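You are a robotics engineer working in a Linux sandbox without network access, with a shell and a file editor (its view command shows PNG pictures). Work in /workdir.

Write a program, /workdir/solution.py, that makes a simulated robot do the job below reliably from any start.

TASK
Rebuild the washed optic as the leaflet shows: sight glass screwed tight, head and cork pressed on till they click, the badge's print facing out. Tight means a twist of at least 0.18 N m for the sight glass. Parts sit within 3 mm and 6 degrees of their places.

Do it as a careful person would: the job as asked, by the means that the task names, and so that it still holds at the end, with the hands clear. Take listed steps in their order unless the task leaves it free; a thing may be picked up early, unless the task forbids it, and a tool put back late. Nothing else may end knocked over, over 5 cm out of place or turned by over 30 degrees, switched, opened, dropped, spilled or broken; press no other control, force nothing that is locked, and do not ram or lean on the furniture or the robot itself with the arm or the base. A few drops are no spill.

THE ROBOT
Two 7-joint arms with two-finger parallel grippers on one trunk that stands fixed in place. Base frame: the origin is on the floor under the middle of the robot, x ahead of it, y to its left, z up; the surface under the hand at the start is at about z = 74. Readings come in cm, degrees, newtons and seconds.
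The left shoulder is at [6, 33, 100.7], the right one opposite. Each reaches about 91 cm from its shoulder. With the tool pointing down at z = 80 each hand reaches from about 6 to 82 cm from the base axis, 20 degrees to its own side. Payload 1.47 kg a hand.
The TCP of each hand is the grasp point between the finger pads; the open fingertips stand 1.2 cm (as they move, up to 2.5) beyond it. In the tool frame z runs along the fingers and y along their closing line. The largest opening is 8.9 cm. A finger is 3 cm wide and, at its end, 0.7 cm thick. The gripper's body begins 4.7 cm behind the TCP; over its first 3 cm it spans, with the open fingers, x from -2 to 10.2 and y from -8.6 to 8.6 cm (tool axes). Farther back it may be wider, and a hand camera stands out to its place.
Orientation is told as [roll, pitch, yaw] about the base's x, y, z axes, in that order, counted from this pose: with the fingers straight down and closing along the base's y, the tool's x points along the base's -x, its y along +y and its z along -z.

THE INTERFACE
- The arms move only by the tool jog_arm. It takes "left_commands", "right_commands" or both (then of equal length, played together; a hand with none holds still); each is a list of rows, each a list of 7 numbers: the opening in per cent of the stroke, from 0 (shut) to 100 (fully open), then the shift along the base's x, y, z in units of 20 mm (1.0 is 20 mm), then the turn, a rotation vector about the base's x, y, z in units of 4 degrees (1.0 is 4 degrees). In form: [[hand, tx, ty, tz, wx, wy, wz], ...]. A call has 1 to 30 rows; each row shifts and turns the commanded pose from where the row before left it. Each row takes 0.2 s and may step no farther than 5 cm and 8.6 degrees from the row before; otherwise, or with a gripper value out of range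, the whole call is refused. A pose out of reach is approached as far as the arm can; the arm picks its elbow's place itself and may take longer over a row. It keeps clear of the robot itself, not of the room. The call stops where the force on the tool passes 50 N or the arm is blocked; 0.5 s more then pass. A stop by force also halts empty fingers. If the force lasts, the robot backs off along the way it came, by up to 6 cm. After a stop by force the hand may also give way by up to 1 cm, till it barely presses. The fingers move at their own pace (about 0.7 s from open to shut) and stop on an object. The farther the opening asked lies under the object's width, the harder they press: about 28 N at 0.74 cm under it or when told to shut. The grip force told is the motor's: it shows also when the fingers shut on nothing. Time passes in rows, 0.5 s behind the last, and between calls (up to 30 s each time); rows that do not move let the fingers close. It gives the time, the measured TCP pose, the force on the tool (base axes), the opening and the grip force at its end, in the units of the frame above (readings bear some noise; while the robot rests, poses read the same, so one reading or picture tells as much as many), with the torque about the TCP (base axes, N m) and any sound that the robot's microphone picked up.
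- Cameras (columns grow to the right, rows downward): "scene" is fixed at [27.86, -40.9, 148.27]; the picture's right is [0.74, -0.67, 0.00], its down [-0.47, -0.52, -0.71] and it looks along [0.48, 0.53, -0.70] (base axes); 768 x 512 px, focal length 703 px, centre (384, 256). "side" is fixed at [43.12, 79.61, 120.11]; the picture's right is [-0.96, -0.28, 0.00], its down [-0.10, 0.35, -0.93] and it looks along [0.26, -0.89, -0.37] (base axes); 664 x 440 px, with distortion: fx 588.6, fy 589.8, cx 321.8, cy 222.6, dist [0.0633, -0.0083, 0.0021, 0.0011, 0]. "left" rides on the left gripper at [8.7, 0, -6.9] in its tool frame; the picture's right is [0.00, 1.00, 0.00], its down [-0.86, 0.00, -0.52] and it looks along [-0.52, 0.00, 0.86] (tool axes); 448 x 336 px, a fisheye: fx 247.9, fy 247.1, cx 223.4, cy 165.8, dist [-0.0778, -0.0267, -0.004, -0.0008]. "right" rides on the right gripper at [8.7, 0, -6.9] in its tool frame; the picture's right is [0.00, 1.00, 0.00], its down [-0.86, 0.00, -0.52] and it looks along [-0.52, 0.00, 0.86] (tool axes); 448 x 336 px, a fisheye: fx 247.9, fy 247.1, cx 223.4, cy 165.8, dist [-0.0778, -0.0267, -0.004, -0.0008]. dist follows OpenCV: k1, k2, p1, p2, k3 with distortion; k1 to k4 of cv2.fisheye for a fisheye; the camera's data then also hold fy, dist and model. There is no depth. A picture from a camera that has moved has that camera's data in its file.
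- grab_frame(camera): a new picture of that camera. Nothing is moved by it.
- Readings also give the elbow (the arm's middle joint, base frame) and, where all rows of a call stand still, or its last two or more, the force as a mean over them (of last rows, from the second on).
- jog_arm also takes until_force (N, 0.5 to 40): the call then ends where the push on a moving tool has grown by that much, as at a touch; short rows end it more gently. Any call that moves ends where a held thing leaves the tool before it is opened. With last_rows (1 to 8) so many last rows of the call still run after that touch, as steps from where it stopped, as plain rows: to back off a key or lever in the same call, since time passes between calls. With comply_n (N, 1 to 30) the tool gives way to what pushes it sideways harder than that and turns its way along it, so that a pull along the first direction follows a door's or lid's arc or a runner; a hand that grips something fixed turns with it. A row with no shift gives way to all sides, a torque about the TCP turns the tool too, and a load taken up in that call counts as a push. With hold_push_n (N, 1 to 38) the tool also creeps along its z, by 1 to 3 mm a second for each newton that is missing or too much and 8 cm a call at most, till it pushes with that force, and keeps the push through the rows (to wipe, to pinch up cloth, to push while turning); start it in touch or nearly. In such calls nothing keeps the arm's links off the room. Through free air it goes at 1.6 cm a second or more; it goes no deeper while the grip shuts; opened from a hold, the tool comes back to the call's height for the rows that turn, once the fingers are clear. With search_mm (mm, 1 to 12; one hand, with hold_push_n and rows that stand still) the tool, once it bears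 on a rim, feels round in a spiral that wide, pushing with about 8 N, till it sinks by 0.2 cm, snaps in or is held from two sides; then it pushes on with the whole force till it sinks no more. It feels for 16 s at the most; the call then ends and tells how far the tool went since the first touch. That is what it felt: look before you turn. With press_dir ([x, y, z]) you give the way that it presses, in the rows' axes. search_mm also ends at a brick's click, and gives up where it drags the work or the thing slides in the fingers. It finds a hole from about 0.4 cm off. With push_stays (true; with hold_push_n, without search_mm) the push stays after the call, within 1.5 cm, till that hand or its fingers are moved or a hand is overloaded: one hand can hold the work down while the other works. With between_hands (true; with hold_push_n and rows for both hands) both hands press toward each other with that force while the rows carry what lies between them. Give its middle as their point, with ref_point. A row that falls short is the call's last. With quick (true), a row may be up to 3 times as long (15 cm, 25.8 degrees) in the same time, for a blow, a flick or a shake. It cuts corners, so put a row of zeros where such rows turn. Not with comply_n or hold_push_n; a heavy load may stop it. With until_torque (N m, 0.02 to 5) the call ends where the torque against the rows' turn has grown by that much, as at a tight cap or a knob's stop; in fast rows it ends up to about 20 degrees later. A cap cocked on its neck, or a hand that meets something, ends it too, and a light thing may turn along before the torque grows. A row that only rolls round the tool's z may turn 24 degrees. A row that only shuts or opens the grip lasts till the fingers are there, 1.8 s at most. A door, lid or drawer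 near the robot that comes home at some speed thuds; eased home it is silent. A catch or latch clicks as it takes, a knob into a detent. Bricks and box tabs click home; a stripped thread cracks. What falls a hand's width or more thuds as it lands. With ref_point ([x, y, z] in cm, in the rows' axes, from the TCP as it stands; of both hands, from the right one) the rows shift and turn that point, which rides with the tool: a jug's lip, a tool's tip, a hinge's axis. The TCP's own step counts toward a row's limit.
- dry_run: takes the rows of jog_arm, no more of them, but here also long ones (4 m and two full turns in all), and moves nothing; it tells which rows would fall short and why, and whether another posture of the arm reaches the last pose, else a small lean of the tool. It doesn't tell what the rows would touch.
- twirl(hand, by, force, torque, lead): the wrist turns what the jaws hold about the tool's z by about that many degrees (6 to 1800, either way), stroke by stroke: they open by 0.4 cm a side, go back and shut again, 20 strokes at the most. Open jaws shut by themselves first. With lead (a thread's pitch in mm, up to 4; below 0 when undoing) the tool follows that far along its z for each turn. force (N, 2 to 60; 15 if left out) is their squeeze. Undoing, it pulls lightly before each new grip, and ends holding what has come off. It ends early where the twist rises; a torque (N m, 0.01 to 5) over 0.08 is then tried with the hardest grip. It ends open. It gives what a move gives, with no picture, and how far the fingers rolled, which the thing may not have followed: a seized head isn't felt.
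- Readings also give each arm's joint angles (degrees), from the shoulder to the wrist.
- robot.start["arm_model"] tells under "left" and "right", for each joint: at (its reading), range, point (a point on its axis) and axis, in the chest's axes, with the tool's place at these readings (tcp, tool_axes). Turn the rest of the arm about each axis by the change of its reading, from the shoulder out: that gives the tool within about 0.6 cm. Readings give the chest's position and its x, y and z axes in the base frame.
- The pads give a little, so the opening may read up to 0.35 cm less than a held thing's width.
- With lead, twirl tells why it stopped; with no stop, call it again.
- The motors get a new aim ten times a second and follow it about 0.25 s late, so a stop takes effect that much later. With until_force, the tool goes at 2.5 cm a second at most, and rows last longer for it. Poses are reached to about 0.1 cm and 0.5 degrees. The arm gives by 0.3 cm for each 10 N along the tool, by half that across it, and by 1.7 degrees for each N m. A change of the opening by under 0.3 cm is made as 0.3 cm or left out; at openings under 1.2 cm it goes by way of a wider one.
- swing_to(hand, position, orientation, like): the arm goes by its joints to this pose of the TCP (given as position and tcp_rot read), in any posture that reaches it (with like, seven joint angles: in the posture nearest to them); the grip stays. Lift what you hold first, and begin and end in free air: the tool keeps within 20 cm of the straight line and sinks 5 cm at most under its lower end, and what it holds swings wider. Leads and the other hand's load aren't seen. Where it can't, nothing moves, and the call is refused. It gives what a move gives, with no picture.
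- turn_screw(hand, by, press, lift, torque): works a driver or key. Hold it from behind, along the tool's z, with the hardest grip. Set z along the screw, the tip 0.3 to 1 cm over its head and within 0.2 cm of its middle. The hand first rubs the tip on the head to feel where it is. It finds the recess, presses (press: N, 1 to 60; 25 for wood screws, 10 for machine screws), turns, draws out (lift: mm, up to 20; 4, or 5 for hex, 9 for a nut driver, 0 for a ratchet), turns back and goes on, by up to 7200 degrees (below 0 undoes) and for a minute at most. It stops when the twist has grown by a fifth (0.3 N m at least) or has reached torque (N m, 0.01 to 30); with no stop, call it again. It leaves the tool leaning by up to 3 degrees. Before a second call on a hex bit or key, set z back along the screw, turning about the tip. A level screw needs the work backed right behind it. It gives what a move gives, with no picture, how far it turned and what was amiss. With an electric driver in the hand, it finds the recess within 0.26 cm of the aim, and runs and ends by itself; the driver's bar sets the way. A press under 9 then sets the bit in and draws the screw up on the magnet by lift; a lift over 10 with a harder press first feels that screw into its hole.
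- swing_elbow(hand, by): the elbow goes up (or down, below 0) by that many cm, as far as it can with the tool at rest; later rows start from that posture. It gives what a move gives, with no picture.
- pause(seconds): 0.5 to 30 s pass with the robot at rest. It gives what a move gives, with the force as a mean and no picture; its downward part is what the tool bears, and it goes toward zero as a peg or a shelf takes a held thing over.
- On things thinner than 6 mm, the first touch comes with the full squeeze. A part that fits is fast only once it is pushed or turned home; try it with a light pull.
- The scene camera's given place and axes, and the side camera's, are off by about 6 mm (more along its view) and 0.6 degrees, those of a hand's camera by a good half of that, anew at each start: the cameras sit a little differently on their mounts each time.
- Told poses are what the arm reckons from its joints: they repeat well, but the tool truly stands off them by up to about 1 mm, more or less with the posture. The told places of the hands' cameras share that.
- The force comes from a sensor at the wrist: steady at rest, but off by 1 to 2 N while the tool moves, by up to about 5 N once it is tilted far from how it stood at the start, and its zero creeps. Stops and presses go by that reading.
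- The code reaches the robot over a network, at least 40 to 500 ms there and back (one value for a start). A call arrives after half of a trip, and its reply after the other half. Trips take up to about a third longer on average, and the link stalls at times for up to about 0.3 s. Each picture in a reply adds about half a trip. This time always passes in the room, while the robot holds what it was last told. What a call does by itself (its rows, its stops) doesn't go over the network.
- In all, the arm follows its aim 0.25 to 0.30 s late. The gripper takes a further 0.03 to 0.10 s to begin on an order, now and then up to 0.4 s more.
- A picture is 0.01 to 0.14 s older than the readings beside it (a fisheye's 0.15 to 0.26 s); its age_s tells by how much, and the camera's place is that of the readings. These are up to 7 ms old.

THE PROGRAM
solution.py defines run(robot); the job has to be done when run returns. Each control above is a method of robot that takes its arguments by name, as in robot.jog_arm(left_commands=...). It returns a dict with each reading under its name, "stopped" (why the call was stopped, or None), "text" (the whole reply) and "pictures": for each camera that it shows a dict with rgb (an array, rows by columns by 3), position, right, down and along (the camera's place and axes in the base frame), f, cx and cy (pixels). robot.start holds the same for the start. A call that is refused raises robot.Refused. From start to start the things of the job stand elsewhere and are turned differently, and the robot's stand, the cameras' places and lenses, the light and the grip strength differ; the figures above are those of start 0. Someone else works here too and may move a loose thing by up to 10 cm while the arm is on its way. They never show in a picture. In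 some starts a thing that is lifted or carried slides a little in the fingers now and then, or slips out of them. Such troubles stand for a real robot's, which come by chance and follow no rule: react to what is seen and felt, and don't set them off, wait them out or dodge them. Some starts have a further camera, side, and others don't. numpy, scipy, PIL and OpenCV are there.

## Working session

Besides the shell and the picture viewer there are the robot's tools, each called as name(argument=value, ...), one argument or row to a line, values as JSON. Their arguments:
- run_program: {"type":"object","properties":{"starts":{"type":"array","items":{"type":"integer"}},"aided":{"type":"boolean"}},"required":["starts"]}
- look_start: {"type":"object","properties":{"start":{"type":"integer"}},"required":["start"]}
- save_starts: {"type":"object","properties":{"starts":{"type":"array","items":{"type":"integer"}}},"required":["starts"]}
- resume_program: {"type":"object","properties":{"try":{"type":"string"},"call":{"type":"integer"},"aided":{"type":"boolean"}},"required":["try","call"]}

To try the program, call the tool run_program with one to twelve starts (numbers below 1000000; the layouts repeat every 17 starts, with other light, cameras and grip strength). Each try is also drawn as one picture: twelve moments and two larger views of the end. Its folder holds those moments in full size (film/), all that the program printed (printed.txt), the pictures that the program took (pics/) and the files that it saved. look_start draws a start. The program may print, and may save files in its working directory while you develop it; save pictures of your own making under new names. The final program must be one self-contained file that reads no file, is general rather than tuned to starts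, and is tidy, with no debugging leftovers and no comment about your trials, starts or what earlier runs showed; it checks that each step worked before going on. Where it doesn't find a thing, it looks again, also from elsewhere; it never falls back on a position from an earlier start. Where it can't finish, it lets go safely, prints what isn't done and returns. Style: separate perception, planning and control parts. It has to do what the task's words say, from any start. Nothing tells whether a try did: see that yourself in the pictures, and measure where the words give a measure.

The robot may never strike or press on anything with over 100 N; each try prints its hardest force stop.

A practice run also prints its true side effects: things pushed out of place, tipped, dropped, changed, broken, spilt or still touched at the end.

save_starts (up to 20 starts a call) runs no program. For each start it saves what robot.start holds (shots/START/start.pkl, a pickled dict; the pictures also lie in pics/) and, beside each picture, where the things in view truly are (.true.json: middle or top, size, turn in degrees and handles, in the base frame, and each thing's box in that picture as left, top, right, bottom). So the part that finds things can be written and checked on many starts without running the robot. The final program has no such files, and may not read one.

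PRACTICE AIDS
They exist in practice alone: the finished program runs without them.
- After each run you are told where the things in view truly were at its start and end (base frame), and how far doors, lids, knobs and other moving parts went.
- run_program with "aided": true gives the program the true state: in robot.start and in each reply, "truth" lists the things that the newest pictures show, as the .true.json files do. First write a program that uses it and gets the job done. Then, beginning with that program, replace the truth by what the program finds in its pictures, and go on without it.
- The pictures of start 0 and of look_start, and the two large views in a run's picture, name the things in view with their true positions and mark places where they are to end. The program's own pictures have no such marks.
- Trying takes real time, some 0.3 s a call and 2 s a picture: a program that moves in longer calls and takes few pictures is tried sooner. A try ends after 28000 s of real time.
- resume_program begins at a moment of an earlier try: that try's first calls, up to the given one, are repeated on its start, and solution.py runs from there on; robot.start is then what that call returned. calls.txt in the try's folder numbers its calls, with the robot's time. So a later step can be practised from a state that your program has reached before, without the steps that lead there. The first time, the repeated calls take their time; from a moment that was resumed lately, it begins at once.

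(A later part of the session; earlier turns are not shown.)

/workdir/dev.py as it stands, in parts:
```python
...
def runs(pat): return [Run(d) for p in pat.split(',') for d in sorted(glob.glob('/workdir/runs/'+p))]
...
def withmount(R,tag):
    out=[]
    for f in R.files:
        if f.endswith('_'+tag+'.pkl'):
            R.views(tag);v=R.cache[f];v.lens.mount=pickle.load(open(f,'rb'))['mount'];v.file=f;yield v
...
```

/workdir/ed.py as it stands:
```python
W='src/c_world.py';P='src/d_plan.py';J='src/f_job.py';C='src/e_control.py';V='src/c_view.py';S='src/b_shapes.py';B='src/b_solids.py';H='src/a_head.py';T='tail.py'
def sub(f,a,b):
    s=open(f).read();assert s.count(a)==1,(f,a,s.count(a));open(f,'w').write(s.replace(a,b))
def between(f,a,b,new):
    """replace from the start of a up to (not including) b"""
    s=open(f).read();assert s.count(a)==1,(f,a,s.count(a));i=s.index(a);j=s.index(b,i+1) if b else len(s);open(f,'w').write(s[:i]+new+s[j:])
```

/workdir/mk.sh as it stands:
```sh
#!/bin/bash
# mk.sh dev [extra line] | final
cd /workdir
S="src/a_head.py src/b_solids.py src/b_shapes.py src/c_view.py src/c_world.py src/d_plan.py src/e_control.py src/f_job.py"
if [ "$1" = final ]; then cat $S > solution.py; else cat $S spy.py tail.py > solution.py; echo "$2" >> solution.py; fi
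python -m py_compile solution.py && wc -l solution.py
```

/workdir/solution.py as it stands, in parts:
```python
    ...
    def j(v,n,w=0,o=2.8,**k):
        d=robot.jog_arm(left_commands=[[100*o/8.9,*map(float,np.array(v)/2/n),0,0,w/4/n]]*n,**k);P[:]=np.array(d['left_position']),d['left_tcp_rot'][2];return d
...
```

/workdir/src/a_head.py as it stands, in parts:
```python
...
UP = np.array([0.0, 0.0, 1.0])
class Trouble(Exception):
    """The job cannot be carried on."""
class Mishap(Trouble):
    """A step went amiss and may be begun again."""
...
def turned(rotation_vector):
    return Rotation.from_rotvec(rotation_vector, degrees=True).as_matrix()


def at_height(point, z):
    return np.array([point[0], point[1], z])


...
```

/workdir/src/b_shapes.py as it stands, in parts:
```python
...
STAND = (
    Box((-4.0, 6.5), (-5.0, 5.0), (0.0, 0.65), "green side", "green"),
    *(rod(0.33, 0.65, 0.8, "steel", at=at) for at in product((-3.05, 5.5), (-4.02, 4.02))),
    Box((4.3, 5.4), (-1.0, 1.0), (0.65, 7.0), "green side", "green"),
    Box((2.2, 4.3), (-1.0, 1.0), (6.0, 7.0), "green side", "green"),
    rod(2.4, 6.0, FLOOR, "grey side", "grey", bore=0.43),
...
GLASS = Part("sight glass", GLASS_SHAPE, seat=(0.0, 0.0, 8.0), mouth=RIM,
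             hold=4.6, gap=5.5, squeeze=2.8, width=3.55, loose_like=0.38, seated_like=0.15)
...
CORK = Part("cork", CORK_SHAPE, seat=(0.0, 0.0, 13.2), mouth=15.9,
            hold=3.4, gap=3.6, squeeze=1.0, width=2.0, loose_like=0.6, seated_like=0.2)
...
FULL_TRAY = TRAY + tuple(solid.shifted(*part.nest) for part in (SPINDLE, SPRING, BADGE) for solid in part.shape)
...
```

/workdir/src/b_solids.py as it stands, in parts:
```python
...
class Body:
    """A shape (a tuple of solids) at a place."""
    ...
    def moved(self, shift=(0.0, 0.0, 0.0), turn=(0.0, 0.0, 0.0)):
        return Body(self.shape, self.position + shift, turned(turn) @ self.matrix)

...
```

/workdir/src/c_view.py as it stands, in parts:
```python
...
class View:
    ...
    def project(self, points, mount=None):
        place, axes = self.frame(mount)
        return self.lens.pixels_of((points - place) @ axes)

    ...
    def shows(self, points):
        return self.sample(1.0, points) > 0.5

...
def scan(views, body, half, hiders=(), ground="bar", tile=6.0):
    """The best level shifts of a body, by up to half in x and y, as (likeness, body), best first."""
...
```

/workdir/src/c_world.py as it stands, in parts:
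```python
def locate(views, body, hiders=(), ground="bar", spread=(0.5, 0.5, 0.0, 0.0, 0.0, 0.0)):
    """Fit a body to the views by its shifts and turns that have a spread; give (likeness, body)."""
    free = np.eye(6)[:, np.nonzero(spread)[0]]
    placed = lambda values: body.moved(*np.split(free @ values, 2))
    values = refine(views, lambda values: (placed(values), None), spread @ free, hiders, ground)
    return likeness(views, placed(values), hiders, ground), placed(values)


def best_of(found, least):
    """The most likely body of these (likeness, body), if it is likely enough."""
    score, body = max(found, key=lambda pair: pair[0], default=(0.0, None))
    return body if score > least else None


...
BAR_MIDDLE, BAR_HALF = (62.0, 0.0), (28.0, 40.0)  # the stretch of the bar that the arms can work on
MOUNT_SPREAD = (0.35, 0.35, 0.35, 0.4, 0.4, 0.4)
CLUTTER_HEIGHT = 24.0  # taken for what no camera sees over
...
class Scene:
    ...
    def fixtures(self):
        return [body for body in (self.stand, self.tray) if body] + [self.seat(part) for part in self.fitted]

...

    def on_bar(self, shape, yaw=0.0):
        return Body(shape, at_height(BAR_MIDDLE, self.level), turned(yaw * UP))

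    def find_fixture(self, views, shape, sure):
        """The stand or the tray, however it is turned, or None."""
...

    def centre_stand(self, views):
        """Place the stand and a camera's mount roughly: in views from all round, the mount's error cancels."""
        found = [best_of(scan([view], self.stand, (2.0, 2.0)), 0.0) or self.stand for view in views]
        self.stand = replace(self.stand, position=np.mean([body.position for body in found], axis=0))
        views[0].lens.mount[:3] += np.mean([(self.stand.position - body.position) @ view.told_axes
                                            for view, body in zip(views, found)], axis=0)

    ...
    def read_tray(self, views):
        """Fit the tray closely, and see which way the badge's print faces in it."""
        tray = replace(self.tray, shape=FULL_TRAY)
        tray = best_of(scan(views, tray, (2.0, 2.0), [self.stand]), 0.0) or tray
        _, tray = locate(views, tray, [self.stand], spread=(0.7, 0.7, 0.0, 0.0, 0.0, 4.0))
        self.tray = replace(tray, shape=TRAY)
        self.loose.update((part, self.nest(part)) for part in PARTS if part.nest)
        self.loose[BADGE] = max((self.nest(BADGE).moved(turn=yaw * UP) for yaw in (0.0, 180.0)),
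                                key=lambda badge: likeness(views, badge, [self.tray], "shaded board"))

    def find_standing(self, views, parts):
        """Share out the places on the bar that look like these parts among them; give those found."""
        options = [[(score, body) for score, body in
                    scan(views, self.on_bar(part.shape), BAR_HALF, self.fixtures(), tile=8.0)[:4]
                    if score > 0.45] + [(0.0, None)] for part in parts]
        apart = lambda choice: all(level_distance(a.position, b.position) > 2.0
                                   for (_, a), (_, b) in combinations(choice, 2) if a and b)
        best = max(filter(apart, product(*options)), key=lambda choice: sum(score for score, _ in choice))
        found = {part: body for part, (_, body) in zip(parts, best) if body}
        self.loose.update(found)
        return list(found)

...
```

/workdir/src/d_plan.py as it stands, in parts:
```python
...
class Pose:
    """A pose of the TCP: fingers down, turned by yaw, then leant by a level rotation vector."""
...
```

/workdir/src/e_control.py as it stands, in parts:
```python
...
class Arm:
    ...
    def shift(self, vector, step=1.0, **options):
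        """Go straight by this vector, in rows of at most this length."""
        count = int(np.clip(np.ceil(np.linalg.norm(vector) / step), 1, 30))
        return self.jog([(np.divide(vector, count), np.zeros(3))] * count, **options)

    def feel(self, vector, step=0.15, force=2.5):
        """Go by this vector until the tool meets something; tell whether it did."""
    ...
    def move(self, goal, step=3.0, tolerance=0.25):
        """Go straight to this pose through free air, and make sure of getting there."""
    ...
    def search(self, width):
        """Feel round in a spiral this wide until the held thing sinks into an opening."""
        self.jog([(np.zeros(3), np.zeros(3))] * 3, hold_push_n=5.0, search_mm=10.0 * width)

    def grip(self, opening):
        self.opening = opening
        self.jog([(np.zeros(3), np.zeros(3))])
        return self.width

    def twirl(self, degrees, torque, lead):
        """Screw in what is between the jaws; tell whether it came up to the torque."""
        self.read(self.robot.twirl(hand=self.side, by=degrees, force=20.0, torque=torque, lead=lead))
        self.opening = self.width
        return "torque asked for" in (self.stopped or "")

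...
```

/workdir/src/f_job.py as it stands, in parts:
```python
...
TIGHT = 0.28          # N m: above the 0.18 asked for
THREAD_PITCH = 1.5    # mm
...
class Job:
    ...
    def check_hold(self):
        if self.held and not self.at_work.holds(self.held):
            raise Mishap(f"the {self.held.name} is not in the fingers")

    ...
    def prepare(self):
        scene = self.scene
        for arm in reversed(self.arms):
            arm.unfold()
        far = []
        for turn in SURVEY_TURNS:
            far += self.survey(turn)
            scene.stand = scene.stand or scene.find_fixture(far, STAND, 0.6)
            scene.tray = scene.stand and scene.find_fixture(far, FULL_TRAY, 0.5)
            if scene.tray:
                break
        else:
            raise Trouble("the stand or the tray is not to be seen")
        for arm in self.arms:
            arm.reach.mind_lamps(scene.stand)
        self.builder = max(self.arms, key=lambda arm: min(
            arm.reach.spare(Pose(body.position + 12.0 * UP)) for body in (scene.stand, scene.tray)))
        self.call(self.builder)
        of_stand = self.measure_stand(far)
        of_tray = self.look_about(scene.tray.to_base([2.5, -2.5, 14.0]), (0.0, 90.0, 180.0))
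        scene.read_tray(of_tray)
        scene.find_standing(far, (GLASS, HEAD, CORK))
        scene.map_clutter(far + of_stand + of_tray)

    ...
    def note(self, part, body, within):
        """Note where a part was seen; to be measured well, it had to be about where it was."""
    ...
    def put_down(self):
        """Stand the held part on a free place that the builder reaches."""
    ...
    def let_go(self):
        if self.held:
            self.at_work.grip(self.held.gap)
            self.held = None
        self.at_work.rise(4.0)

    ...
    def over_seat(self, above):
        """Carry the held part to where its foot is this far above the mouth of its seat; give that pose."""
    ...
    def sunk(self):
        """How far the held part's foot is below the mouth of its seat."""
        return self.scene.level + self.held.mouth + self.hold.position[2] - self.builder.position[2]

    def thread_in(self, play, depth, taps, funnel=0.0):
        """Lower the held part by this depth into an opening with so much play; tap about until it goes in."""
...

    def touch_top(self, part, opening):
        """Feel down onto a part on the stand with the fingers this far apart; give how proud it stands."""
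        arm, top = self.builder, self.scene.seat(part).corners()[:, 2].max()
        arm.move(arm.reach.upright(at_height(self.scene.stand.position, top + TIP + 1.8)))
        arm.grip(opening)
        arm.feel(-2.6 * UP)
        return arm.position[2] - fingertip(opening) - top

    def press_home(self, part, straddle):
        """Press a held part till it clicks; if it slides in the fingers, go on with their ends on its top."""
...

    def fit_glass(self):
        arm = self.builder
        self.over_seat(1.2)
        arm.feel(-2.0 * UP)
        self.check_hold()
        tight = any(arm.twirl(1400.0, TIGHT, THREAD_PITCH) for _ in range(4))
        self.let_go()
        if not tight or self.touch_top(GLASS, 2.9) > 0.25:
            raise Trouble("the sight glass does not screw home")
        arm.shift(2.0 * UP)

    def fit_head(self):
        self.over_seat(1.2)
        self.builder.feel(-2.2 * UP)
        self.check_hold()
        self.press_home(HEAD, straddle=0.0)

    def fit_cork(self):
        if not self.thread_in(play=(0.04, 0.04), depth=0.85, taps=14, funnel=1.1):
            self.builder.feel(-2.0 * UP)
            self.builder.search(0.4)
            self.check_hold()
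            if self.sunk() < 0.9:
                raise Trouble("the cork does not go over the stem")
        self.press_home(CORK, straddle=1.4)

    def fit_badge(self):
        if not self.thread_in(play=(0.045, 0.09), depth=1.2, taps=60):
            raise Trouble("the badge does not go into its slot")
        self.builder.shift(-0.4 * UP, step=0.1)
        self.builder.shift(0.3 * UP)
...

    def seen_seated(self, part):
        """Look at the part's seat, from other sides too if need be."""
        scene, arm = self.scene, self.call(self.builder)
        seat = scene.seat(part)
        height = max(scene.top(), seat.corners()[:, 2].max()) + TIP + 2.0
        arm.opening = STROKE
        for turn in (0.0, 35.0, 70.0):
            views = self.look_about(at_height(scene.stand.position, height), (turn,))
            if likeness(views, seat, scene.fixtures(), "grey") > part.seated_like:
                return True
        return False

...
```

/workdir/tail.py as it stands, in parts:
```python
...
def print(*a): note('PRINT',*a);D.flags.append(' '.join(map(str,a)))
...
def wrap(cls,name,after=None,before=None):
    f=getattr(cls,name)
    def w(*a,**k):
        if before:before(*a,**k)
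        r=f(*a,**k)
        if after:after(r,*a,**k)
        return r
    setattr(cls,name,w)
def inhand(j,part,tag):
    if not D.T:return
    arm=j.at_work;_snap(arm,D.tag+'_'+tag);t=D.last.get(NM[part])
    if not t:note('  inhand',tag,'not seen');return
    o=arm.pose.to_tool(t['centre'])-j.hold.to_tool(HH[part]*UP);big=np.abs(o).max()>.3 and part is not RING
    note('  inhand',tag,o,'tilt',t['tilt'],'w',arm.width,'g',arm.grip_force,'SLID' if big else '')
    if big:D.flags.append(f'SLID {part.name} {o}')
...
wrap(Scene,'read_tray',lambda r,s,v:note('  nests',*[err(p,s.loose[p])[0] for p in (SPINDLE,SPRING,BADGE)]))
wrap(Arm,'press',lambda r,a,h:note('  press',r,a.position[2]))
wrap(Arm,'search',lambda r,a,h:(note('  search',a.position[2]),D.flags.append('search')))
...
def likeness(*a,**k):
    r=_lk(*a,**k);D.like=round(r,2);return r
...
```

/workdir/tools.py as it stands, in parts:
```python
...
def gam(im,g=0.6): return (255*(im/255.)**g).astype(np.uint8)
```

```bash
cd /workdir && rm -rf src_bak4 && cp -r src src_bak4 && python - <<'E'
from ed import *
between(W,"    def on_bar(self, shape, yaw=0.0):","    def centre_stand",'''    def find_fixture(self, views, shape, near, least):
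        """The stand or the tray, however it is turned, within an arm's sweep of this place, or None."""
        seek = lambda body, half: scan(views, body, half, self.fixtures(), tile=8.0)
        for yaw in sorted(range(-150, 181, 30), key=abs):
            rough = best_of(seek(Body(shape, at_height(near, self.level), turned(yaw * UP)), SWEEP), least)
            if rough:
                turns = [pair for turn in (-30.0, -15.0, 0.0, 15.0, 30.0)
                         for pair in seek(rough.moved(turn=turn * UP), (4.0, 4.0))]
                return best_of(turns, least) or rough
        return None

''')
sub(W,"MOUNT_SPREAD =","SWEEP = (16.0, 28.0)\nMOUNT_SPREAD =")
sub(W,'''        options = [[(score, body) for score, body in
                    scan(views, self.on_bar(part.shape), BAR_HALF, self.fixtures(), tile=8.0)[:4]''','''        middle = at_height(BAR_MIDDLE, self.level)
        options = [[(score, body) for score, body in
                    scan(views, Body(part.shape, middle), BAR_HALF, self.fixtures(), tile=8.0)[:4]''')
sub(W,'''        """Fit the tray closely, and see which way the badge's print faces in it."""''','''        """Fit the tray closely, see which way the badge's print faces in it, and tell whether it is the tray."""''')
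sub(W,"        _, tray = locate(views, tray,","        score, tray = locate(views, tray,")
sub(W,'''key=lambda badge: likeness(views, badge, [self.tray], "shaded board"))
''','''key=lambda badge: likeness(views, badge, [self.tray], "shaded board"))
        return score > 0.3
''')
sub(J,"scene.find_fixture(far, STAND, 0.6)","scene.find_fixture(far, STAND, BAR_MIDDLE, 0.5)")
sub(J,"scene.find_fixture(far, FULL_TRAY, 0.5)","scene.find_fixture(far, FULL_TRAY, scene.stand.position, 0.38)")
sub(J,"        scene.read_tray(of_tray)\n",'''        if not scene.read_tray(of_tray):
            raise Trouble("the tray does not look as it should")
''')
sub(J,"    def touch_top(self, part, opening):",'''    def work_in(self, depth):
        """Let the held part bear on the mouth of its seat, and feel round until it has sunk by this depth."""
        for _ in range(3):
            self.over_seat(0.8)
            self.builder.feel(-2.4 * UP)
            if self.sunk() < depth:
                self.builder.search(0.4)
            self.check_hold()
            if self.sunk() > depth:
                return True
        return False

    def start_thread(self):
        """Stand the glass on its thread. A second grip at right angles centres it, and is too wide if it is cocked."""
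        arm, yaw = self.builder, self.over_seat(1.2).yaw
        middle = at_height(self.scene.stand.position, self.scene.level + GLASS.mouth + GLASS.hold)
        for turn in (90.0, 0.0, 90.0, 0.0):
            arm.feel(-2.0 * UP)
            self.check_hold()
            arm.grip(GLASS.gap)
            arm.move(Pose(middle, yaw + arm.reach.sign * turn), tolerance=0.12)
            if arm.grip(GLASS.squeeze) < GLASS.width + 0.12:
                return
            arm.shift(1.2 * UP, step=0.3)
            arm.shift(middle + 1.2 * UP - arm.position, step=0.1)

    def touch_top(self, part, opening):''')
between(J,"    def fit_glass(self):","    def fit_head(self):",'''    def fit_glass(self):
        arm = self.builder
        self.start_thread()
        if not any(arm.twirl(1400.0, TIGHT, THREAD_PITCH) for _ in range(3)):
            arm.grip(GLASS.squeeze)
            if not arm.feel(2.0 * UP, force=10.0):
                self.put_down()
                raise Mishap("the sight glass has not taken the thread")
            self.let_go()
            raise Trouble("the sight glass does not get tight")
        self.let_go()
        if self.touch_top(GLASS, 2.9) > 0.25:
            raise Trouble("the sight glass does not screw home")
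        arm.shift(2.0 * UP)

''')
between(J,"    def fit_cork(self):","    def seen_seated",'''    def fit_cork(self):
        if not (self.thread_in(play=(0.04, 0.04), depth=0.85, taps=10, funnel=1.1) or self.work_in(0.9)):
            raise Trouble("the cork does not go over the stem")
        self.press_home(CORK, straddle=1.4)

    def fit_badge(self):
        if not (self.thread_in(play=(0.045, 0.09), depth=1.2, taps=3) or self.work_in(0.7)):
            raise Trouble("the badge does not go into its slot")
        self.builder.feel(-0.8 * UP, force=5.0)
        self.builder.shift(0.2 * UP)
        self.let_go()

''')
E
grep -n "on_bar" src/* tail.py; awk '/STEP badge/{f=1} f' runs/033_start25/calls.log | grep -v "^#" | tail -16 | head -8| cut -c1-170;  awk '/STEP badge/{f=1} f' runs/033_start25/log.txt | cut -c1-150
```

```text
288 603s r jog_ 5r g2.80 d[-0.04,-0.04,-0.4] t[0.0,0.0,0.0]  -> [51.86,-11.98,86.51] [-0.1,-0.2,0.2] F[-0.1,-0.3,-0.6] w3.6 g27.3 
289 605s r jog_ 20r g2.80 d[0.0,0.0,-2.38] t[0.0,0.0,0.0] {'until_force': 2.0} -> [51.87,-11.98,86.19] [-0.1,-0.2,0.2] F[0.2,-0.4,-0.2] w3.6 g28.0 ['stopped in row 5 (rig
290 606s r jog_ 1r g2.80 d[0.0,0.0,0.8] t[0.0,0.0,0.0]  -> [51.84,-11.99,86.94] [-0.1,-0.2,0.1] F[-0.2,-0.4,-0.6] w3.6 g27.9 
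291 608s r jog_ 5r g2.80 d[0.15,0.0,-0.4] t[0.0,0.0,0.0]  -> [52.03,-11.97,86.6] [-0.1,-0.2,0.2] F[0.0,0.0,-0.5] w3.6 g27.3 
292 612s r jog_ 17r g2.80 d[0.0,0.0,-2.01] t[0.0,0.0,0.0] {'until_force': 2.0} -> [52.03,-11.97,84.97] [-0.1,-0.2,0.2] F[-0.3,-0.1,0.0] w3.6 g27.5 ['stopped in row 16 (ri
293 614s r jog_ 4r g2.80 d[0.0,0.0,-0.4] t[0.0,0.0,0.0]  -> [52.07,-11.94,84.97] [-0.1,-0.3,0.1] F[-1.3,-0.8,6.5] w3.6 g28.1 
294 614s r jog_ 1r g2.80 d[0.0,0.0,0.3] t[0.0,0.0,0.0]  -> [52.02,-11.96,84.97] [-0.1,-0.3,0.2] F[0.4,0.1,1.4] w3.6 g27.8 
295 616s r jog_ 1r g5.00 d[0.0,0.0,0.0] t[0.0,0.0,0.0]  -> [52.01,-11.99,84.85] [-0.1,-0.2,0.2] F[-0.1,0.0,-0.5] w5.0 g0.1 
563 STEP badge
580   spot 2.0 [0.1  0.03 0.07] tilt 0 0.0 0.72
591   took right yaw 0 lean 0 [-0.03 -0.    4.46]
591   inhand lift [-0.   -0.01 -0.05] tilt 0 w 3.6 g 27.9 
601   inhand over [ 0.19 -0.04  0.48] tilt 1 w 3.6 g 28.2 SLID
605   blocked [0. 0.] [-0.03  0.   -0.74]
620   seated True 0.67 (array([-0.04, -0.01, -0.07]), 0)
620 PRINT The optic is rebuilt.
```

```bash
cd /workdir && python - <<'E'
from ed import *
between(J,"        self.start_thread()\n","        self.let_go()\n        if self.touch_top(GLASS",'''        if not (self.start_thread() and any(arm.twirl(1400.0, TIGHT, THREAD_PITCH) for _ in range(3))):
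            arm.grip(GLASS.squeeze)
            if arm.feel(2.0 * UP, force=10.0):
                self.let_go()
                raise Trouble("the sight glass does not get tight")
            self.put_down()
            raise Mishap("the sight glass has not taken the thread")
''')
sub(J,'''GLASS.width + 0.12:
                return
''','''GLASS.width + 0.12:
                return True
''')
sub(J,'''arm.position, step=0.1)

    def touch_top''','''arm.position, step=0.1)
        return False

    def touch_top''')
sub(J,"        self.builder.shift(0.2 * UP)\n","")
sub(T,"wrap(Arm,'press'","wrap(Job,'start_thread',lambda r,j:(note('  thread',r,j.builder.width,round(j.builder.pose.yaw)),inhand(j,GLASS,'cross')))\nwrap(Arm,'press'")
E
./mk.sh dev
```

```text
1654 solution.py
```

run_program(
  starts=[43,27,28,29,30,31,33,59],
  aided=true,
)

```text
start 43: the program ran to its end; ended at 719 s after 406 calls; force stops 0; side effects: none; picture: runs/042_start43/film.png
truly, at the start (base frame, cm): sealing ring middle [64.9, 15.9, 77.1], turned 90.0 degrees; valve spindle middle [69.5, 10.0, 78.3], turned 90.0 degrees; coil spring middle [63.7, 10.0, 77.7], turned 90.0 degrees; measure badge middle [69.5, 15.6, 76.2], turned -90.0 degrees; sight glass middle [69.6, -15.4, 76.1], turned 99.0 degrees; optic head middle [72.6, -22.2, 76.2], turned -75.0 degrees; cork sleeve middle [53.1, -18.2, 75.2], turned -71.0 degrees; tasting glass middle [58.0, -30.5, 77.5], turned 90.0 degrees; tasting glass middle [66.8, -30.5, 77.5], turned 90.0 degrees; thumb nut middle [62.0, 45.0, 91.2], turned -90.0 degrees
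truly, at the end (base frame, cm): sealing ring middle [61.5, -1.9, 81.8], turned 75.0 degrees; valve spindle middle [61.5, -1.9, 82.1], turned 90.0 degrees; coil spring middle [61.4, -1.9, 83.5], turned 90.0 degrees; measure badge middle [56.9, -2.0, 81.7], turned -91.0 degrees; sight glass middle [61.5, -2.0, 84.1], turned -174.0 degrees; optic head middle [61.5, -2.0, 87.7], turned 21.0 degrees; cork sleeve middle [61.5, -2.0, 88.4], turned -71.0 degrees; thumb nut middle [62.0, 55.0, 91.2], turned -90.0 degrees; top cover middle [62.0, 50.0, 90.5], turned -90.0 degrees; thumb nut middle [62.0, 45.0, 91.2], turned -90.0 degrees; steel barrel middle [62.0, 50.0, 83.7], turned -90.0 degrees; piston middle [62.0, 50.0, 87.6], turned -90.0 degrees
719s taps {'spindle': 2, 'cork': 5, 'badge': 3} ['The optic is rebuilt.']

start 27: the program ran to its end; ended at 753 s after 366 calls; force stops 0; side effects: none; picture: runs/042_start27/film.png
truly, at the start (base frame, cm): sealing ring middle [68.8, 20.9, 77.2], turned 91.0 degrees; valve spindle middle [74.5, 15.0, 78.3], turned 90.0 degrees; coil spring middle [68.7, 15.0, 77.7], turned 90.0 degrees; measure badge middle [74.5, 20.6, 76.2], turned -90.0 degrees; sight glass middle [54.5, 17.5, 76.1], turned -155.0 degrees; optic head middle [69.7, -11.7, 76.2], turned 130.0 degrees; cork sleeve middle [79.1, -10.8, 75.2], turned 118.0 degrees; thumb nut middle [67.0, 50.0, 91.2], turned -90.0 degrees; flight board middle [66.0, -50.0, 75.1], turned -90.0 degrees
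truly, at the end (base frame, cm): sealing ring middle [66.5, 3.0, 81.8], turned 83.0 degrees; valve spindle middle [66.5, 3.0, 82.1], turned 90.0 degrees; coil spring middle [66.5, 3.0, 83.5], turned 90.0 degrees; measure badge middle [61.9, 3.0, 81.7], turned -90.0 degrees; sight glass middle [66.5, 3.0, 84.1], turned -177.0 degrees; optic head middle [66.5, 3.0, 87.7], turned 129.0 degrees; cork sleeve middle [66.5, 3.0, 88.4], turned 117.0 degrees; thumb nut middle [67.0, 50.0, 91.2], turned -90.0 degrees; thumb nut middle [67.0, 60.0, 91.2], turned -90.0 degrees; top cover middle [67.0, 55.0, 90.5], turned -90.0 degrees
752s taps {} ['The optic is rebuilt.']

start 28: the program ran to its end; ended at 608 s after 334 calls; force stops 0; side effects: none; picture: runs/042_start28/film.png
truly, at the start (base frame, cm): sealing ring middle [58.7, 20.8, 77.2], turned 90.0 degrees; valve spindle middle [64.5, 15.0, 78.3], turned 90.0 degrees; coil spring middle [58.7, 15.0, 77.7], turned 90.0 degrees; measure badge middle [64.5, 20.6, 76.2], turned -90.0 degrees; sight glass middle [73.6, 0.9, 76.1], turned -109.0 degrees; optic head middle [74.3, 19.9, 76.2], turned -13.0 degrees; cork sleeve middle [53.2, -10.8, 75.2], turned -93.0 degrees; thumb nut middle [57.0, 50.0, 91.2], turned -90.0 degrees; tasting glass middle [53.0, -25.5, 77.5], turned 90.0 degrees; top cover middle [57.0, 55.0, 90.5], turned -90.0 degrees; tasting glass middle [61.8, -25.5, 77.5], turned 90.0 degrees
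truly, at the end (base frame, cm): sealing ring middle [56.5, 3.0, 81.8], turned 83.0 degrees; valve spindle middle [56.5, 3.0, 82.1], turned 90.0 degrees; coil spring middle [56.5, 3.0, 83.5], turned 90.0 degrees; measure badge middle [51.9, 3.0, 81.7], turned -90.0 degrees; sight glass middle [56.5, 3.0, 84.1], turned 48.0 degrees; optic head middle [56.5, 3.0, 87.7], turned -16.0 degrees; cork sleeve middle [56.5, 3.0, 88.4], turned -93.0 degrees; thumb nut middle [57.0, 50.0, 91.2], turned -90.0 degrees; thumb nut middle [57.0, 60.0, 91.2], turned -90.0 degrees; top cover middle [57.0, 55.0, 90.5], turned -90.0 degrees; steel barrel middle [57.0, 55.0, 83.7], turned -90.0 degrees; piston middle [57.0, 55.0, 87.6], turned -90.0 degrees; valve cage middle [57.0, 55.0, 78.7], turned -90.0 degrees; flight board middle [56.0, -50.0, 75.1], turned -90.0 degrees
608s taps {'cork': 2} ['Once more: the sight glass is not in the fingers.', 'Once more: the sight glass has been moved.', 'The optic is rebuilt.']

start 29: the program ran to its end; ended at 647 s after 350 calls; force stops 0; side effects: none; picture: runs/042_start29/film.png
truly, at the start (base frame, cm): sealing ring middle [63.5, 14.5, 77.1], turned 80.0 degrees; valve spindle middle [69.5, 10.0, 78.3], turned 90.0 degrees; coil spring middle [63.7, 10.0, 77.7], turned 90.0 degrees; measure badge middle [69.5, 15.6, 76.2], turned -90.0 degrees; sight glass middle [54.9, -12.5, 76.1], turned -45.0 degrees; optic head middle [77.3, 10.9, 76.2], turned -114.0 degrees; cork sleeve middle [71.2, 2.1, 75.2], turned 166.0 degrees; tasting glass middle [58.0, -30.5, 77.5], turned 90.0 degrees; tasting glass middle [66.8, -30.5, 77.5], turned 90.0 degrees; thumb nut middle [62.0, 45.0, 91.2], turned -90.0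 degrees; tasting glass middle [75.6, -30.5, 77.5], turned 90.0 degrees
truly, at the end (base frame, cm): sealing ring middle [61.5, -1.9, 81.8], turned -2.0 degrees; valve spindle middle [61.5, -2.0, 82.1], turned 90.0 degrees; coil spring middle [61.4, -2.0, 83.5], turned 90.0 degrees; measure badge middle [56.9, -2.0, 81.7], turned -90.0 degrees; sight glass middle [61.5, -2.0, 84.1], turned -83.0 degrees; optic head middle [61.5, -2.0, 87.7], turned -113.0 degrees; cork sleeve middle [61.5, -2.0, 88.4], turned -19.0 degrees; thumb nut middle [62.0, 55.0, 91.2], turned -90.0 degrees; top cover middle [62.0, 50.0, 90.5], turned -90.0 degrees; thumb nut middle [62.0, 45.0, 91.2], turned -90.0 degrees; steel barrel middle [62.0, 50.0, 83.7], turned -90.0 degrees; piston middle [62.0, 50.0, 87.6], turned -90.0 degrees
647s taps {'cork': 1} ['The optic is rebuilt.']

start 30: the program ran to its end; ended at 989 s after 428 calls; force stops 0; side effects: none; picture: runs/042_start30/film.png
truly, at the start (base frame, cm): sealing ring middle [64.3, 20.6, 77.2], turned 83.0 degrees; valve spindle middle [69.5, 15.0, 78.3], turned 90.0 degrees; coil spring middle [63.7, 15.0, 77.7], turned 90.0 degrees; measure badge middle [69.5, 20.6, 76.2], turned -90.0 degrees; sight glass middle [76.4, 7.4, 76.1], turned 106.0 degrees; optic head middle [75.1, -1.6, 76.2], turned 54.0 degrees; cork sleeve middle [70.0, -16.9, 75.2], turned -146.0 degrees; thumb nut middle [62.0, 60.0, 91.2], turned -90.0 degrees; top cover middle [62.0, 55.0, 90.5], turned -90.0 degrees; thumb nut middle [62.0, 50.0, 91.2], turned -90.0 degrees; steel barrel middle [62.0, 55.0, 83.7], turned -90.0 degrees; piston middle [62.0, 55.0, 87.6], turned -90.0 degrees; valve cage middle [62.0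, 55.0, 78.7], turned -90.0 degrees; tasting glass middle [58.0, -25.5, 77.5], turned 90.0 degrees
truly, at the end (base frame, cm): sealing ring middle [61.6, 3.1, 81.8], turned 84.0 degrees; valve spindle middle [61.5, 3.0, 82.1], turned 76.0 degrees; coil spring middle [61.5, 3.1, 83.5], turned 90.0 degrees; measure badge middle [56.9, 3.0, 81.7], turned -90.0 degrees; sight glass middle [61.5, 3.0, 84.1], turned 157.0 degrees; optic head middle [61.5, 3.0, 87.7], turned 177.0 degrees; cork sleeve middle [61.5, 3.0, 88.4], turned -71.0 degrees; thumb nut middle [62.0, 50.0, 91.2], turned -90.0 degrees; thumb nut middle [62.0, 60.0, 91.2], turned -90.0 degrees; top cover middle [62.0, 55.0, 90.5], turned -90.0 degrees; steel barrel middle [62.0, 55.0, 83.7], turned -90.0 degrees; piston middle [62.0, 55.0, 87.6], turned -90.0 degrees
989s taps {'spindle': 1, 'cork': 2, 'badge': 3} ['Once more: a part has left the fingers.', 'search', 'The optic is rebuilt.']

start 31: the program ran to its end; ended at 648 s after 342 calls; force stops 0; side effects: none; picture: runs/042_start31/film.png
truly, at the start (base frame, cm): sealing ring middle [63.3, 10.6, 77.2], turned 93.0 degrees; valve spindle middle [69.5, 5.0, 78.3], turned 90.0 degrees; coil spring middle [63.7, 5.0, 77.7], turned 90.0 degrees; measure badge middle [69.5, 10.6, 76.2], turned -90.0 degrees; sight glass middle [45.6, 6.0, 76.1], turned -170.0 degrees; optic head middle [70.4, -3.0, 76.2], turned 16.0 degrees; cork sleeve middle [46.6, -2.1, 75.2], turned 76.0 degrees; tasting glass middle [58.0, -35.5, 77.5], turned 90.0 degrees; thumb nut middle [62.0, 40.0, 91.2], turned -90.0 degrees; tasting glass middle [66.8, -35.5, 77.5], turned 90.0 degrees
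truly, at the end (base frame, cm): sealing ring middle [61.5, -7.0, 81.8], turned 95.0 degrees; valve spindle middle [61.5, -7.0, 82.1], turned 90.0 degrees; coil spring middle [61.5, -7.0, 83.5], turned 90.0 degrees; measure badge middle [56.9, -7.0, 81.7], turned -90.0 degrees; sight glass middle [61.5, -7.0, 84.1], turned 159.0 degrees; optic head middle [61.5, -7.0, 87.7], turned 142.0 degrees; cork sleeve middle [61.5, -7.0, 88.4], turned 74.0 degrees; thumb nut middle [62.0, 50.0, 91.2], turned -90.0 degrees; top cover middle [62.0, 45.0, 90.5], turned -90.0 degrees; thumb nut middle [62.0, 40.0, 91.2], turned -90.0 degrees; steel barrel middle [62.0, 45.0, 83.7], turned -90.0 degrees; piston middle [62.0, 45.0, 87.6], turned -90.0 degrees
648s taps {'spindle': 1, 'cork': 1, 'badge': 2} ['The optic is rebuilt.']

start 33: the program ran to its end; ended at 945 s after 428 calls; force stops 0; side effects: none; picture: runs/042_start33/film.png
truly, at the start (base frame, cm): sealing ring middle [58.2, 10.9, 77.2], turned 98.0 degrees; valve spindle middle [64.5, 5.0, 78.3], turned 90.0 degrees; coil spring middle [58.7, 5.0, 77.7], turned 90.0 degrees; measure badge middle [64.5, 10.6, 76.2], turned -90.0 degrees; sight glass middle [60.8, -16.5, 76.1], turned 149.0 degrees; optic head middle [65.3, -25.7, 76.2], turned -158.0 degrees; cork sleeve middle [44.9, -21.0, 75.2], turned 144.0 degrees; tasting glass middle [53.0, -35.5, 77.5], turned 90.0 degrees; thumb nut middle [57.0, 40.0, 91.2], turned -90.0 degrees; tasting glass middle [61.8, -35.5, 77.5], turned 90.0 degrees; top cover middle [57.0, 45.0, 90.5], turned -90.0 degrees; thumb nut middle [57.0, 50.0, 91.2], turned -90.0 degrees; steel barrel middle [57.0, 45.0, 83.7], turned -90.0 degrees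; piston middle [57.0, 45.0, 87.6], turned -90.0 degrees; tasting glass middle [70.6, -35.5, 77.5], turned 90.0 degrees; red miniature middle [70.5, -44.0, 79.3], turned -90.0 degrees
truly, at the end (base frame, cm): sealing ring middle [56.5, -6.9, 81.8], turned 109.0 degrees; valve spindle middle [56.5, -7.0, 82.1], turned 90.0 degrees; coil spring middle [56.5, -7.0, 83.5], turned 90.0 degrees; measure badge middle [64.5, 10.6, 76.2], turned -90.0 degrees; sight glass middle [56.5, -7.0, 84.1], turned 78.0 degrees; optic head middle [56.5, -7.0, 87.7], turned -91.0 degrees; cork sleeve middle [44.6, -33.3, 75.0], turned -177.0 degrees; thumb nut middle [57.0, 50.0, 91.2], turned -90.0 degrees; top cover middle [57.0, 45.0, 90.5], turned -90.0 degrees; thumb nut middle [57.0, 40.0, 91.2], turned -90.0 degrees; steel barrel middle [57.0, 45.0, 83.7], turned -90.0 degrees; piston middle [57.0, 45.0, 87.6], turned -90.0 degrees; valve cage middle [57.0, 45.0, 78.7], turned -90.0 degrees; tasting glass middle [53.0, -35.5, 77.5], turned 90.0 degrees; flight board middle [56.0, -60.0, 75.1], turned -90.0 degrees
944s taps {} ['Once more: the sight glass is not in the fingers.', 'Once more: the sight glass has been moved.', 'Once more: a part has left the fingers.', 'Once more: the cork is not where it was.', 'Once more: the cork has been moved.', 'Once more: the cork has been moved.', 'Once more: the cork has been moved.', 'Once more: the cork has been moved.', 'Once more: something is in the way to the cork.', 'Once more: the cork has been moved.', 'Stopped: the cork could not be fitted. Not fitted: cork, badge.']

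start 59: the program ran to its end; ended at 571 s after 299 calls; force stops 0; side effects: none; picture: runs/042_start59/film.png
truly, at the start (base frame, cm): sealing ring middle [58.7, 6.8, 77.1], turned 79.0 degrees; valve spindle middle [64.5, 0.0, 78.3], turned 90.0 degrees; coil spring middle [58.7, 0.0, 77.7], turned 90.0 degrees; measure badge middle [64.5, 5.6, 76.2], turned -90.0 degrees; sight glass middle [67.8, -5.4, 76.1], turned 64.0 degrees; optic head middle [68.1, -15.6, 76.2], turned 18.0 degrees; cork sleeve middle [51.0, -3.4, 75.2], turned 94.0 degrees; thumb nut middle [57.0, 35.0, 91.2], turned -90.0 degrees; top cover middle [57.0, 40.0, 90.5], turned -90.0 degrees; steel barrel middle [57.0, 40.0, 83.7], turned -90.0 degrees; thumb nut middle [57.0, 45.0, 91.2], turned -90.0 degrees; piston middle [57.0, 40.0, 87.6], turned -90.0 degrees; tasting glass middle [53.0, -40.5, 77.5], turned 90.0 degrees; tasting glass middle [61.8, -40.5, 77.5], turned 90.0 degrees; scrap tray middle [71.5, 21.0, 75.3], turned -90.0 degrees
truly, at the end (base frame, cm): sealing ring middle [56.5, -12.0, 81.8], turned 168.0 degrees; valve spindle middle [56.5, -12.0, 82.1], turned 90.0 degrees; coil spring middle [56.5, -11.9, 83.5], turned 90.0 degrees; measure badge middle [51.9, -12.0, 81.7], turned -90.0 degrees; sight glass middle [56.5, -12.0, 84.1], turned 95.0 degrees; optic head middle [56.5, -12.0, 87.7], turned 106.0 degrees; cork sleeve middle [56.5, -12.0, 88.4], turned 166.0 degrees; thumb nut middle [57.0, 45.0, 91.2], turned -90.0 degrees; top cover middle [57.0, 40.0, 90.5], turned -90.0 degrees; thumb nut middle [57.0, 35.0, 91.2], turned -90.0 degrees; steel barrel middle [57.0, 40.0, 83.7], turned -90.0 degrees; piston middle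 [57.0, 40.0, 87.6], turned -90.0 degrees; tasting glass middle [53.0, -40.5, 77.5], turned 90.0 degrees; valve cage middle [57.0, 40.0, 78.7], turned -90.0 degrees
571s taps {} ['The optic is rebuilt.']
```

```bash
cd /workdir && for s in 33 30; do echo == $s; grep -B7 -A3 "a part has left" runs/042_start$s/calls.log | cut -c1-230; done; awk '/STEP cork/{f=1} f' runs/042_start33/log.txt | cut -c1-100 | head -12; grep -h "thread\|cross" runs/042_*/log.txt | cut -c1-80 | paste - - | cut -c1-140; grep -i "glass" runs/042_start43/log.txt | head -3
```

```text
== 33
328 743s l jog_ 1r g1.00 d[0.0,0.0,0.0] t[0.0,0.0,0.0]  -> [44.98,-21.13,77.45] [-0.2,-0.1,-0.2] F[0.0,-0.5,0.2] w1.95 g25.0 
329 744s l jog_ 4r g1.00 d[0.0,0.0,1.0] t[0.0,0.0,0.0] {'until_force': 10.0} -> [44.96,-21.11,78.47] [-0.2,-0.1,-0.2] F[0.1,-0.2,0.1] w1.95 g25.4 
330 746s l jog_ 4r g1.00 d[0.0,0.0,4.0] t[0.0,0.0,0.0]  -> [44.89,-21.07,82.43] [-0.2,-0.1,-0.2] F[0.2,-0.5,0.0] w1.95 g25.3 
#   took left yaw 0 lean 0 [0.05 0.   3.45]
331 746s l grab {'camera': 'left'} ->  
#   inhand lift [ 0.04 -0.02 -0.12] tilt 1 w 1.95 g 25.3 
332 749s l jog_ 5r g1.00 d[0.0,0.0,12.89] t[0.0,0.0,0.0]  -> [44.89,-21.09,95.32] [0.1,-0.1,-0.2] F[0.1,-0.3,-0.2] w0.96 g0.0 ['heard: thud','stopped in row 5 (left hand): the held thing left the tool; the commanded pose is now th
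# PRINT Once more: a part has left the fingers.
333 751s l jog_ 1r g3.60 d[0.0,0.0,0.0] t[0.0,0.0,0.0]  -> [44.91,-21.08,95.32] [0.1,-0.1,-0.1] F[0.1,-0.3,0.0] w3.57 g0.0 
334 752s l jog_ 4r g3.60 d[0.0,0.0,4.0] t[0.0,0.0,0.0]  -> [44.82,-21.03,99.29] [0.1,-0.1,-0.2] F[-0.1,-0.8,0.0] w3.57 g0.1 
335 754s l jog_ 2r g3.60 d[0.0,0.0,-4.98] t[0.0,0.0,0.0]  -> [44.88,-21.01,94.36] [0.1,-0.1,-0.1] F[0.3,0.1,0.7] w3.57 g0.2 
== 30
#   took right yaw -76 lean 0 [ 0.   -0.    3.36]
315 757s l grab {'camera': 'right'} ->  
#   inhand lift [-0.14 -0.02  0.02] tilt 0 w 1.99 g 24.1 
316 759s r jog_ 3r g1.00 d[0.0,0.0,6.62] t[4.4,-17.4,0.0]  -> [70.03,-16.82,89.05] [17.9,0.2,-76.1] F[0.0,0.3,-0.2] w1.99 g24.5 
317 761s r jog_ 3r g1.00 d[0.06,0.07,6.16] t[0.0,0.0,0.0]  -> [70.08,-16.68,95.18] [17.8,0.2,-76.1] F[0.4,-0.1,-0.3] w1.99 g24.4 
318 764s r jog_ 12r g1.00 d[-22.08,4.68,0.03] t[-15.8,14.3,74.9]  -> [47.91,-12.04,95.08] [0.0,-0.2,0.3] F[0.2,-0.4,-0.5] w1.99 g24.0 
319 766s r jog_ 6r g1.00 d[0.09,0.04,-16.24] t[0.0,0.0,0.0]  -> [48.11,-11.94,83.54] [0.0,-0.2,0.2] F[0.2,-0.1,0.1] w1.05 g0.0 ['heard: thud','stopped in row 5 (right hand): the held thing left the tool; the commanded pose is now 
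# PRINT Once more: a part has left the fingers.
320 768s r jog_ 1r g3.60 d[0.0,0.0,0.0] t[0.0,0.0,0.0]  -> [48.1,-11.97,83.55] [0.0,-0.3,0.1] F[0.1,-0.2,-0.1] w3.63 g0.0 
321 770s r jog_ 4r g3.60 d[0.0,0.0,4.0] t[0.0,0.0,0.0]  -> [48.09,-11.97,87.54] [0.0,-0.3,0.1] F[-0.4,0.0,0.1] w3.63 g0.1 
322 771s r jog_ 3r g3.60 d[0.0,0.0,6.75] t[0.0,0.0,0.0]  -> [48.07,-11.95,94.27] [0.1,-0.3,0.1] F[0.0,-0.1,-0.3] w3.63 g0.0 
720 STEP cork
734   spot 2.0 [0.03 0.02 0.  ] tilt 0 0.0 0.88
746   took left yaw 0 lean 0 [0.05 0.   3.45]
746   inhand lift [ 0.04 -0.02 -0.12] tilt 1 w 1.95 g 25.3 
749 PRINT Once more: a part has left the fingers.
767   spot 2.0 None None
767   spot 12.0 None None
767 PRINT Once more: the cork is not where it was.
836   spot 2.0 None None
836   spot 12.0 [10.78 46.81  0.2 ] tilt 93 0.0 0.62
836 PRINT Once more: the cork has been moved.
856   spot 2.0 None None
308   thread True 3.6 90	308   inhand cross [-0.18 -0.08  0.03] tilt 0 w 3.6 g 27.4 
331   thread True 3.56 90	331   inhand cross [-0.13 -0.02  0.  ] tilt 0 w 3.56 g 26.9 
276   thread True 3.57 90	276   inhand cross [-0.    0.05  0.05] tilt 0 w 3.57 g 17.0 
432   thread True 3.59 90	432   inhand cross [0.04 0.02 0.09] tilt 0 w 3.59 g 22.0 
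286   thread True 3.51 90	286   inhand cross [-0.04  0.03  0.04] tilt 0 w 3.51 g 27.9 
466   thread True 3.51 90	466   inhand cross [-0.01  0.04  0.19] tilt 0 w 3.51 g 21.4 
348   thread True 3.51 90	348   inhand cross [-0.   -0.02  0.11] tilt 0 w 3.51 g 27.6 
297   thread True 3.56 -90	297   inhand cross [ 0.09 -0.02  0.06] tilt 0 w 3.56 g 21.8 
243 STEP sight glass
444   top glass 0.01
```

```bash
cd /workdir && python - <<'E'
from dev import *
R=runs('042_start33')[0];ims=[]
for tag in('cork_measure','cork_survey'):
    for v in withmount(R,tag):
        t=v.truth.get('cork sleeve')
        if t and t['tilt']>45:
            p=v.project(np.array(t['centre'])).astype(int)
            if 30<p[0]<418 and 30<p[1]<306 and v.shows(np.array([t['centre']]))[0]:
                ims.append(gam(cv2.resize(v.rgb[p[1]-30:p[1]+30,p[0]-30:p[0]+30,::-1],None,fx=4,fy=4,interpolation=cv2.INTER_CUBIC),.8));print(tag,v.cam,v.pose.position,t['centre'],t['tilt'],t['yaw'])
cv2.imwrite('v/a.png',np.hstack(ims[:5]))
E
```

```text
cork_measure left [ 44.96 -21.05  84.45] [44.6, -33.3, 75.0] 93 -177.0
cork_survey right [ 45.   -25.05 100.62] [44.6, -33.3, 75.0] 93 -177.0
cork_survey right [ 47.99  -7.98 100.71] [44.6, -33.3, 75.0] 93 -177.0
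cork_survey left [ 47.99  -9.97 100.65] [44.6, -33.3, 75.0] 93 -177.0
```

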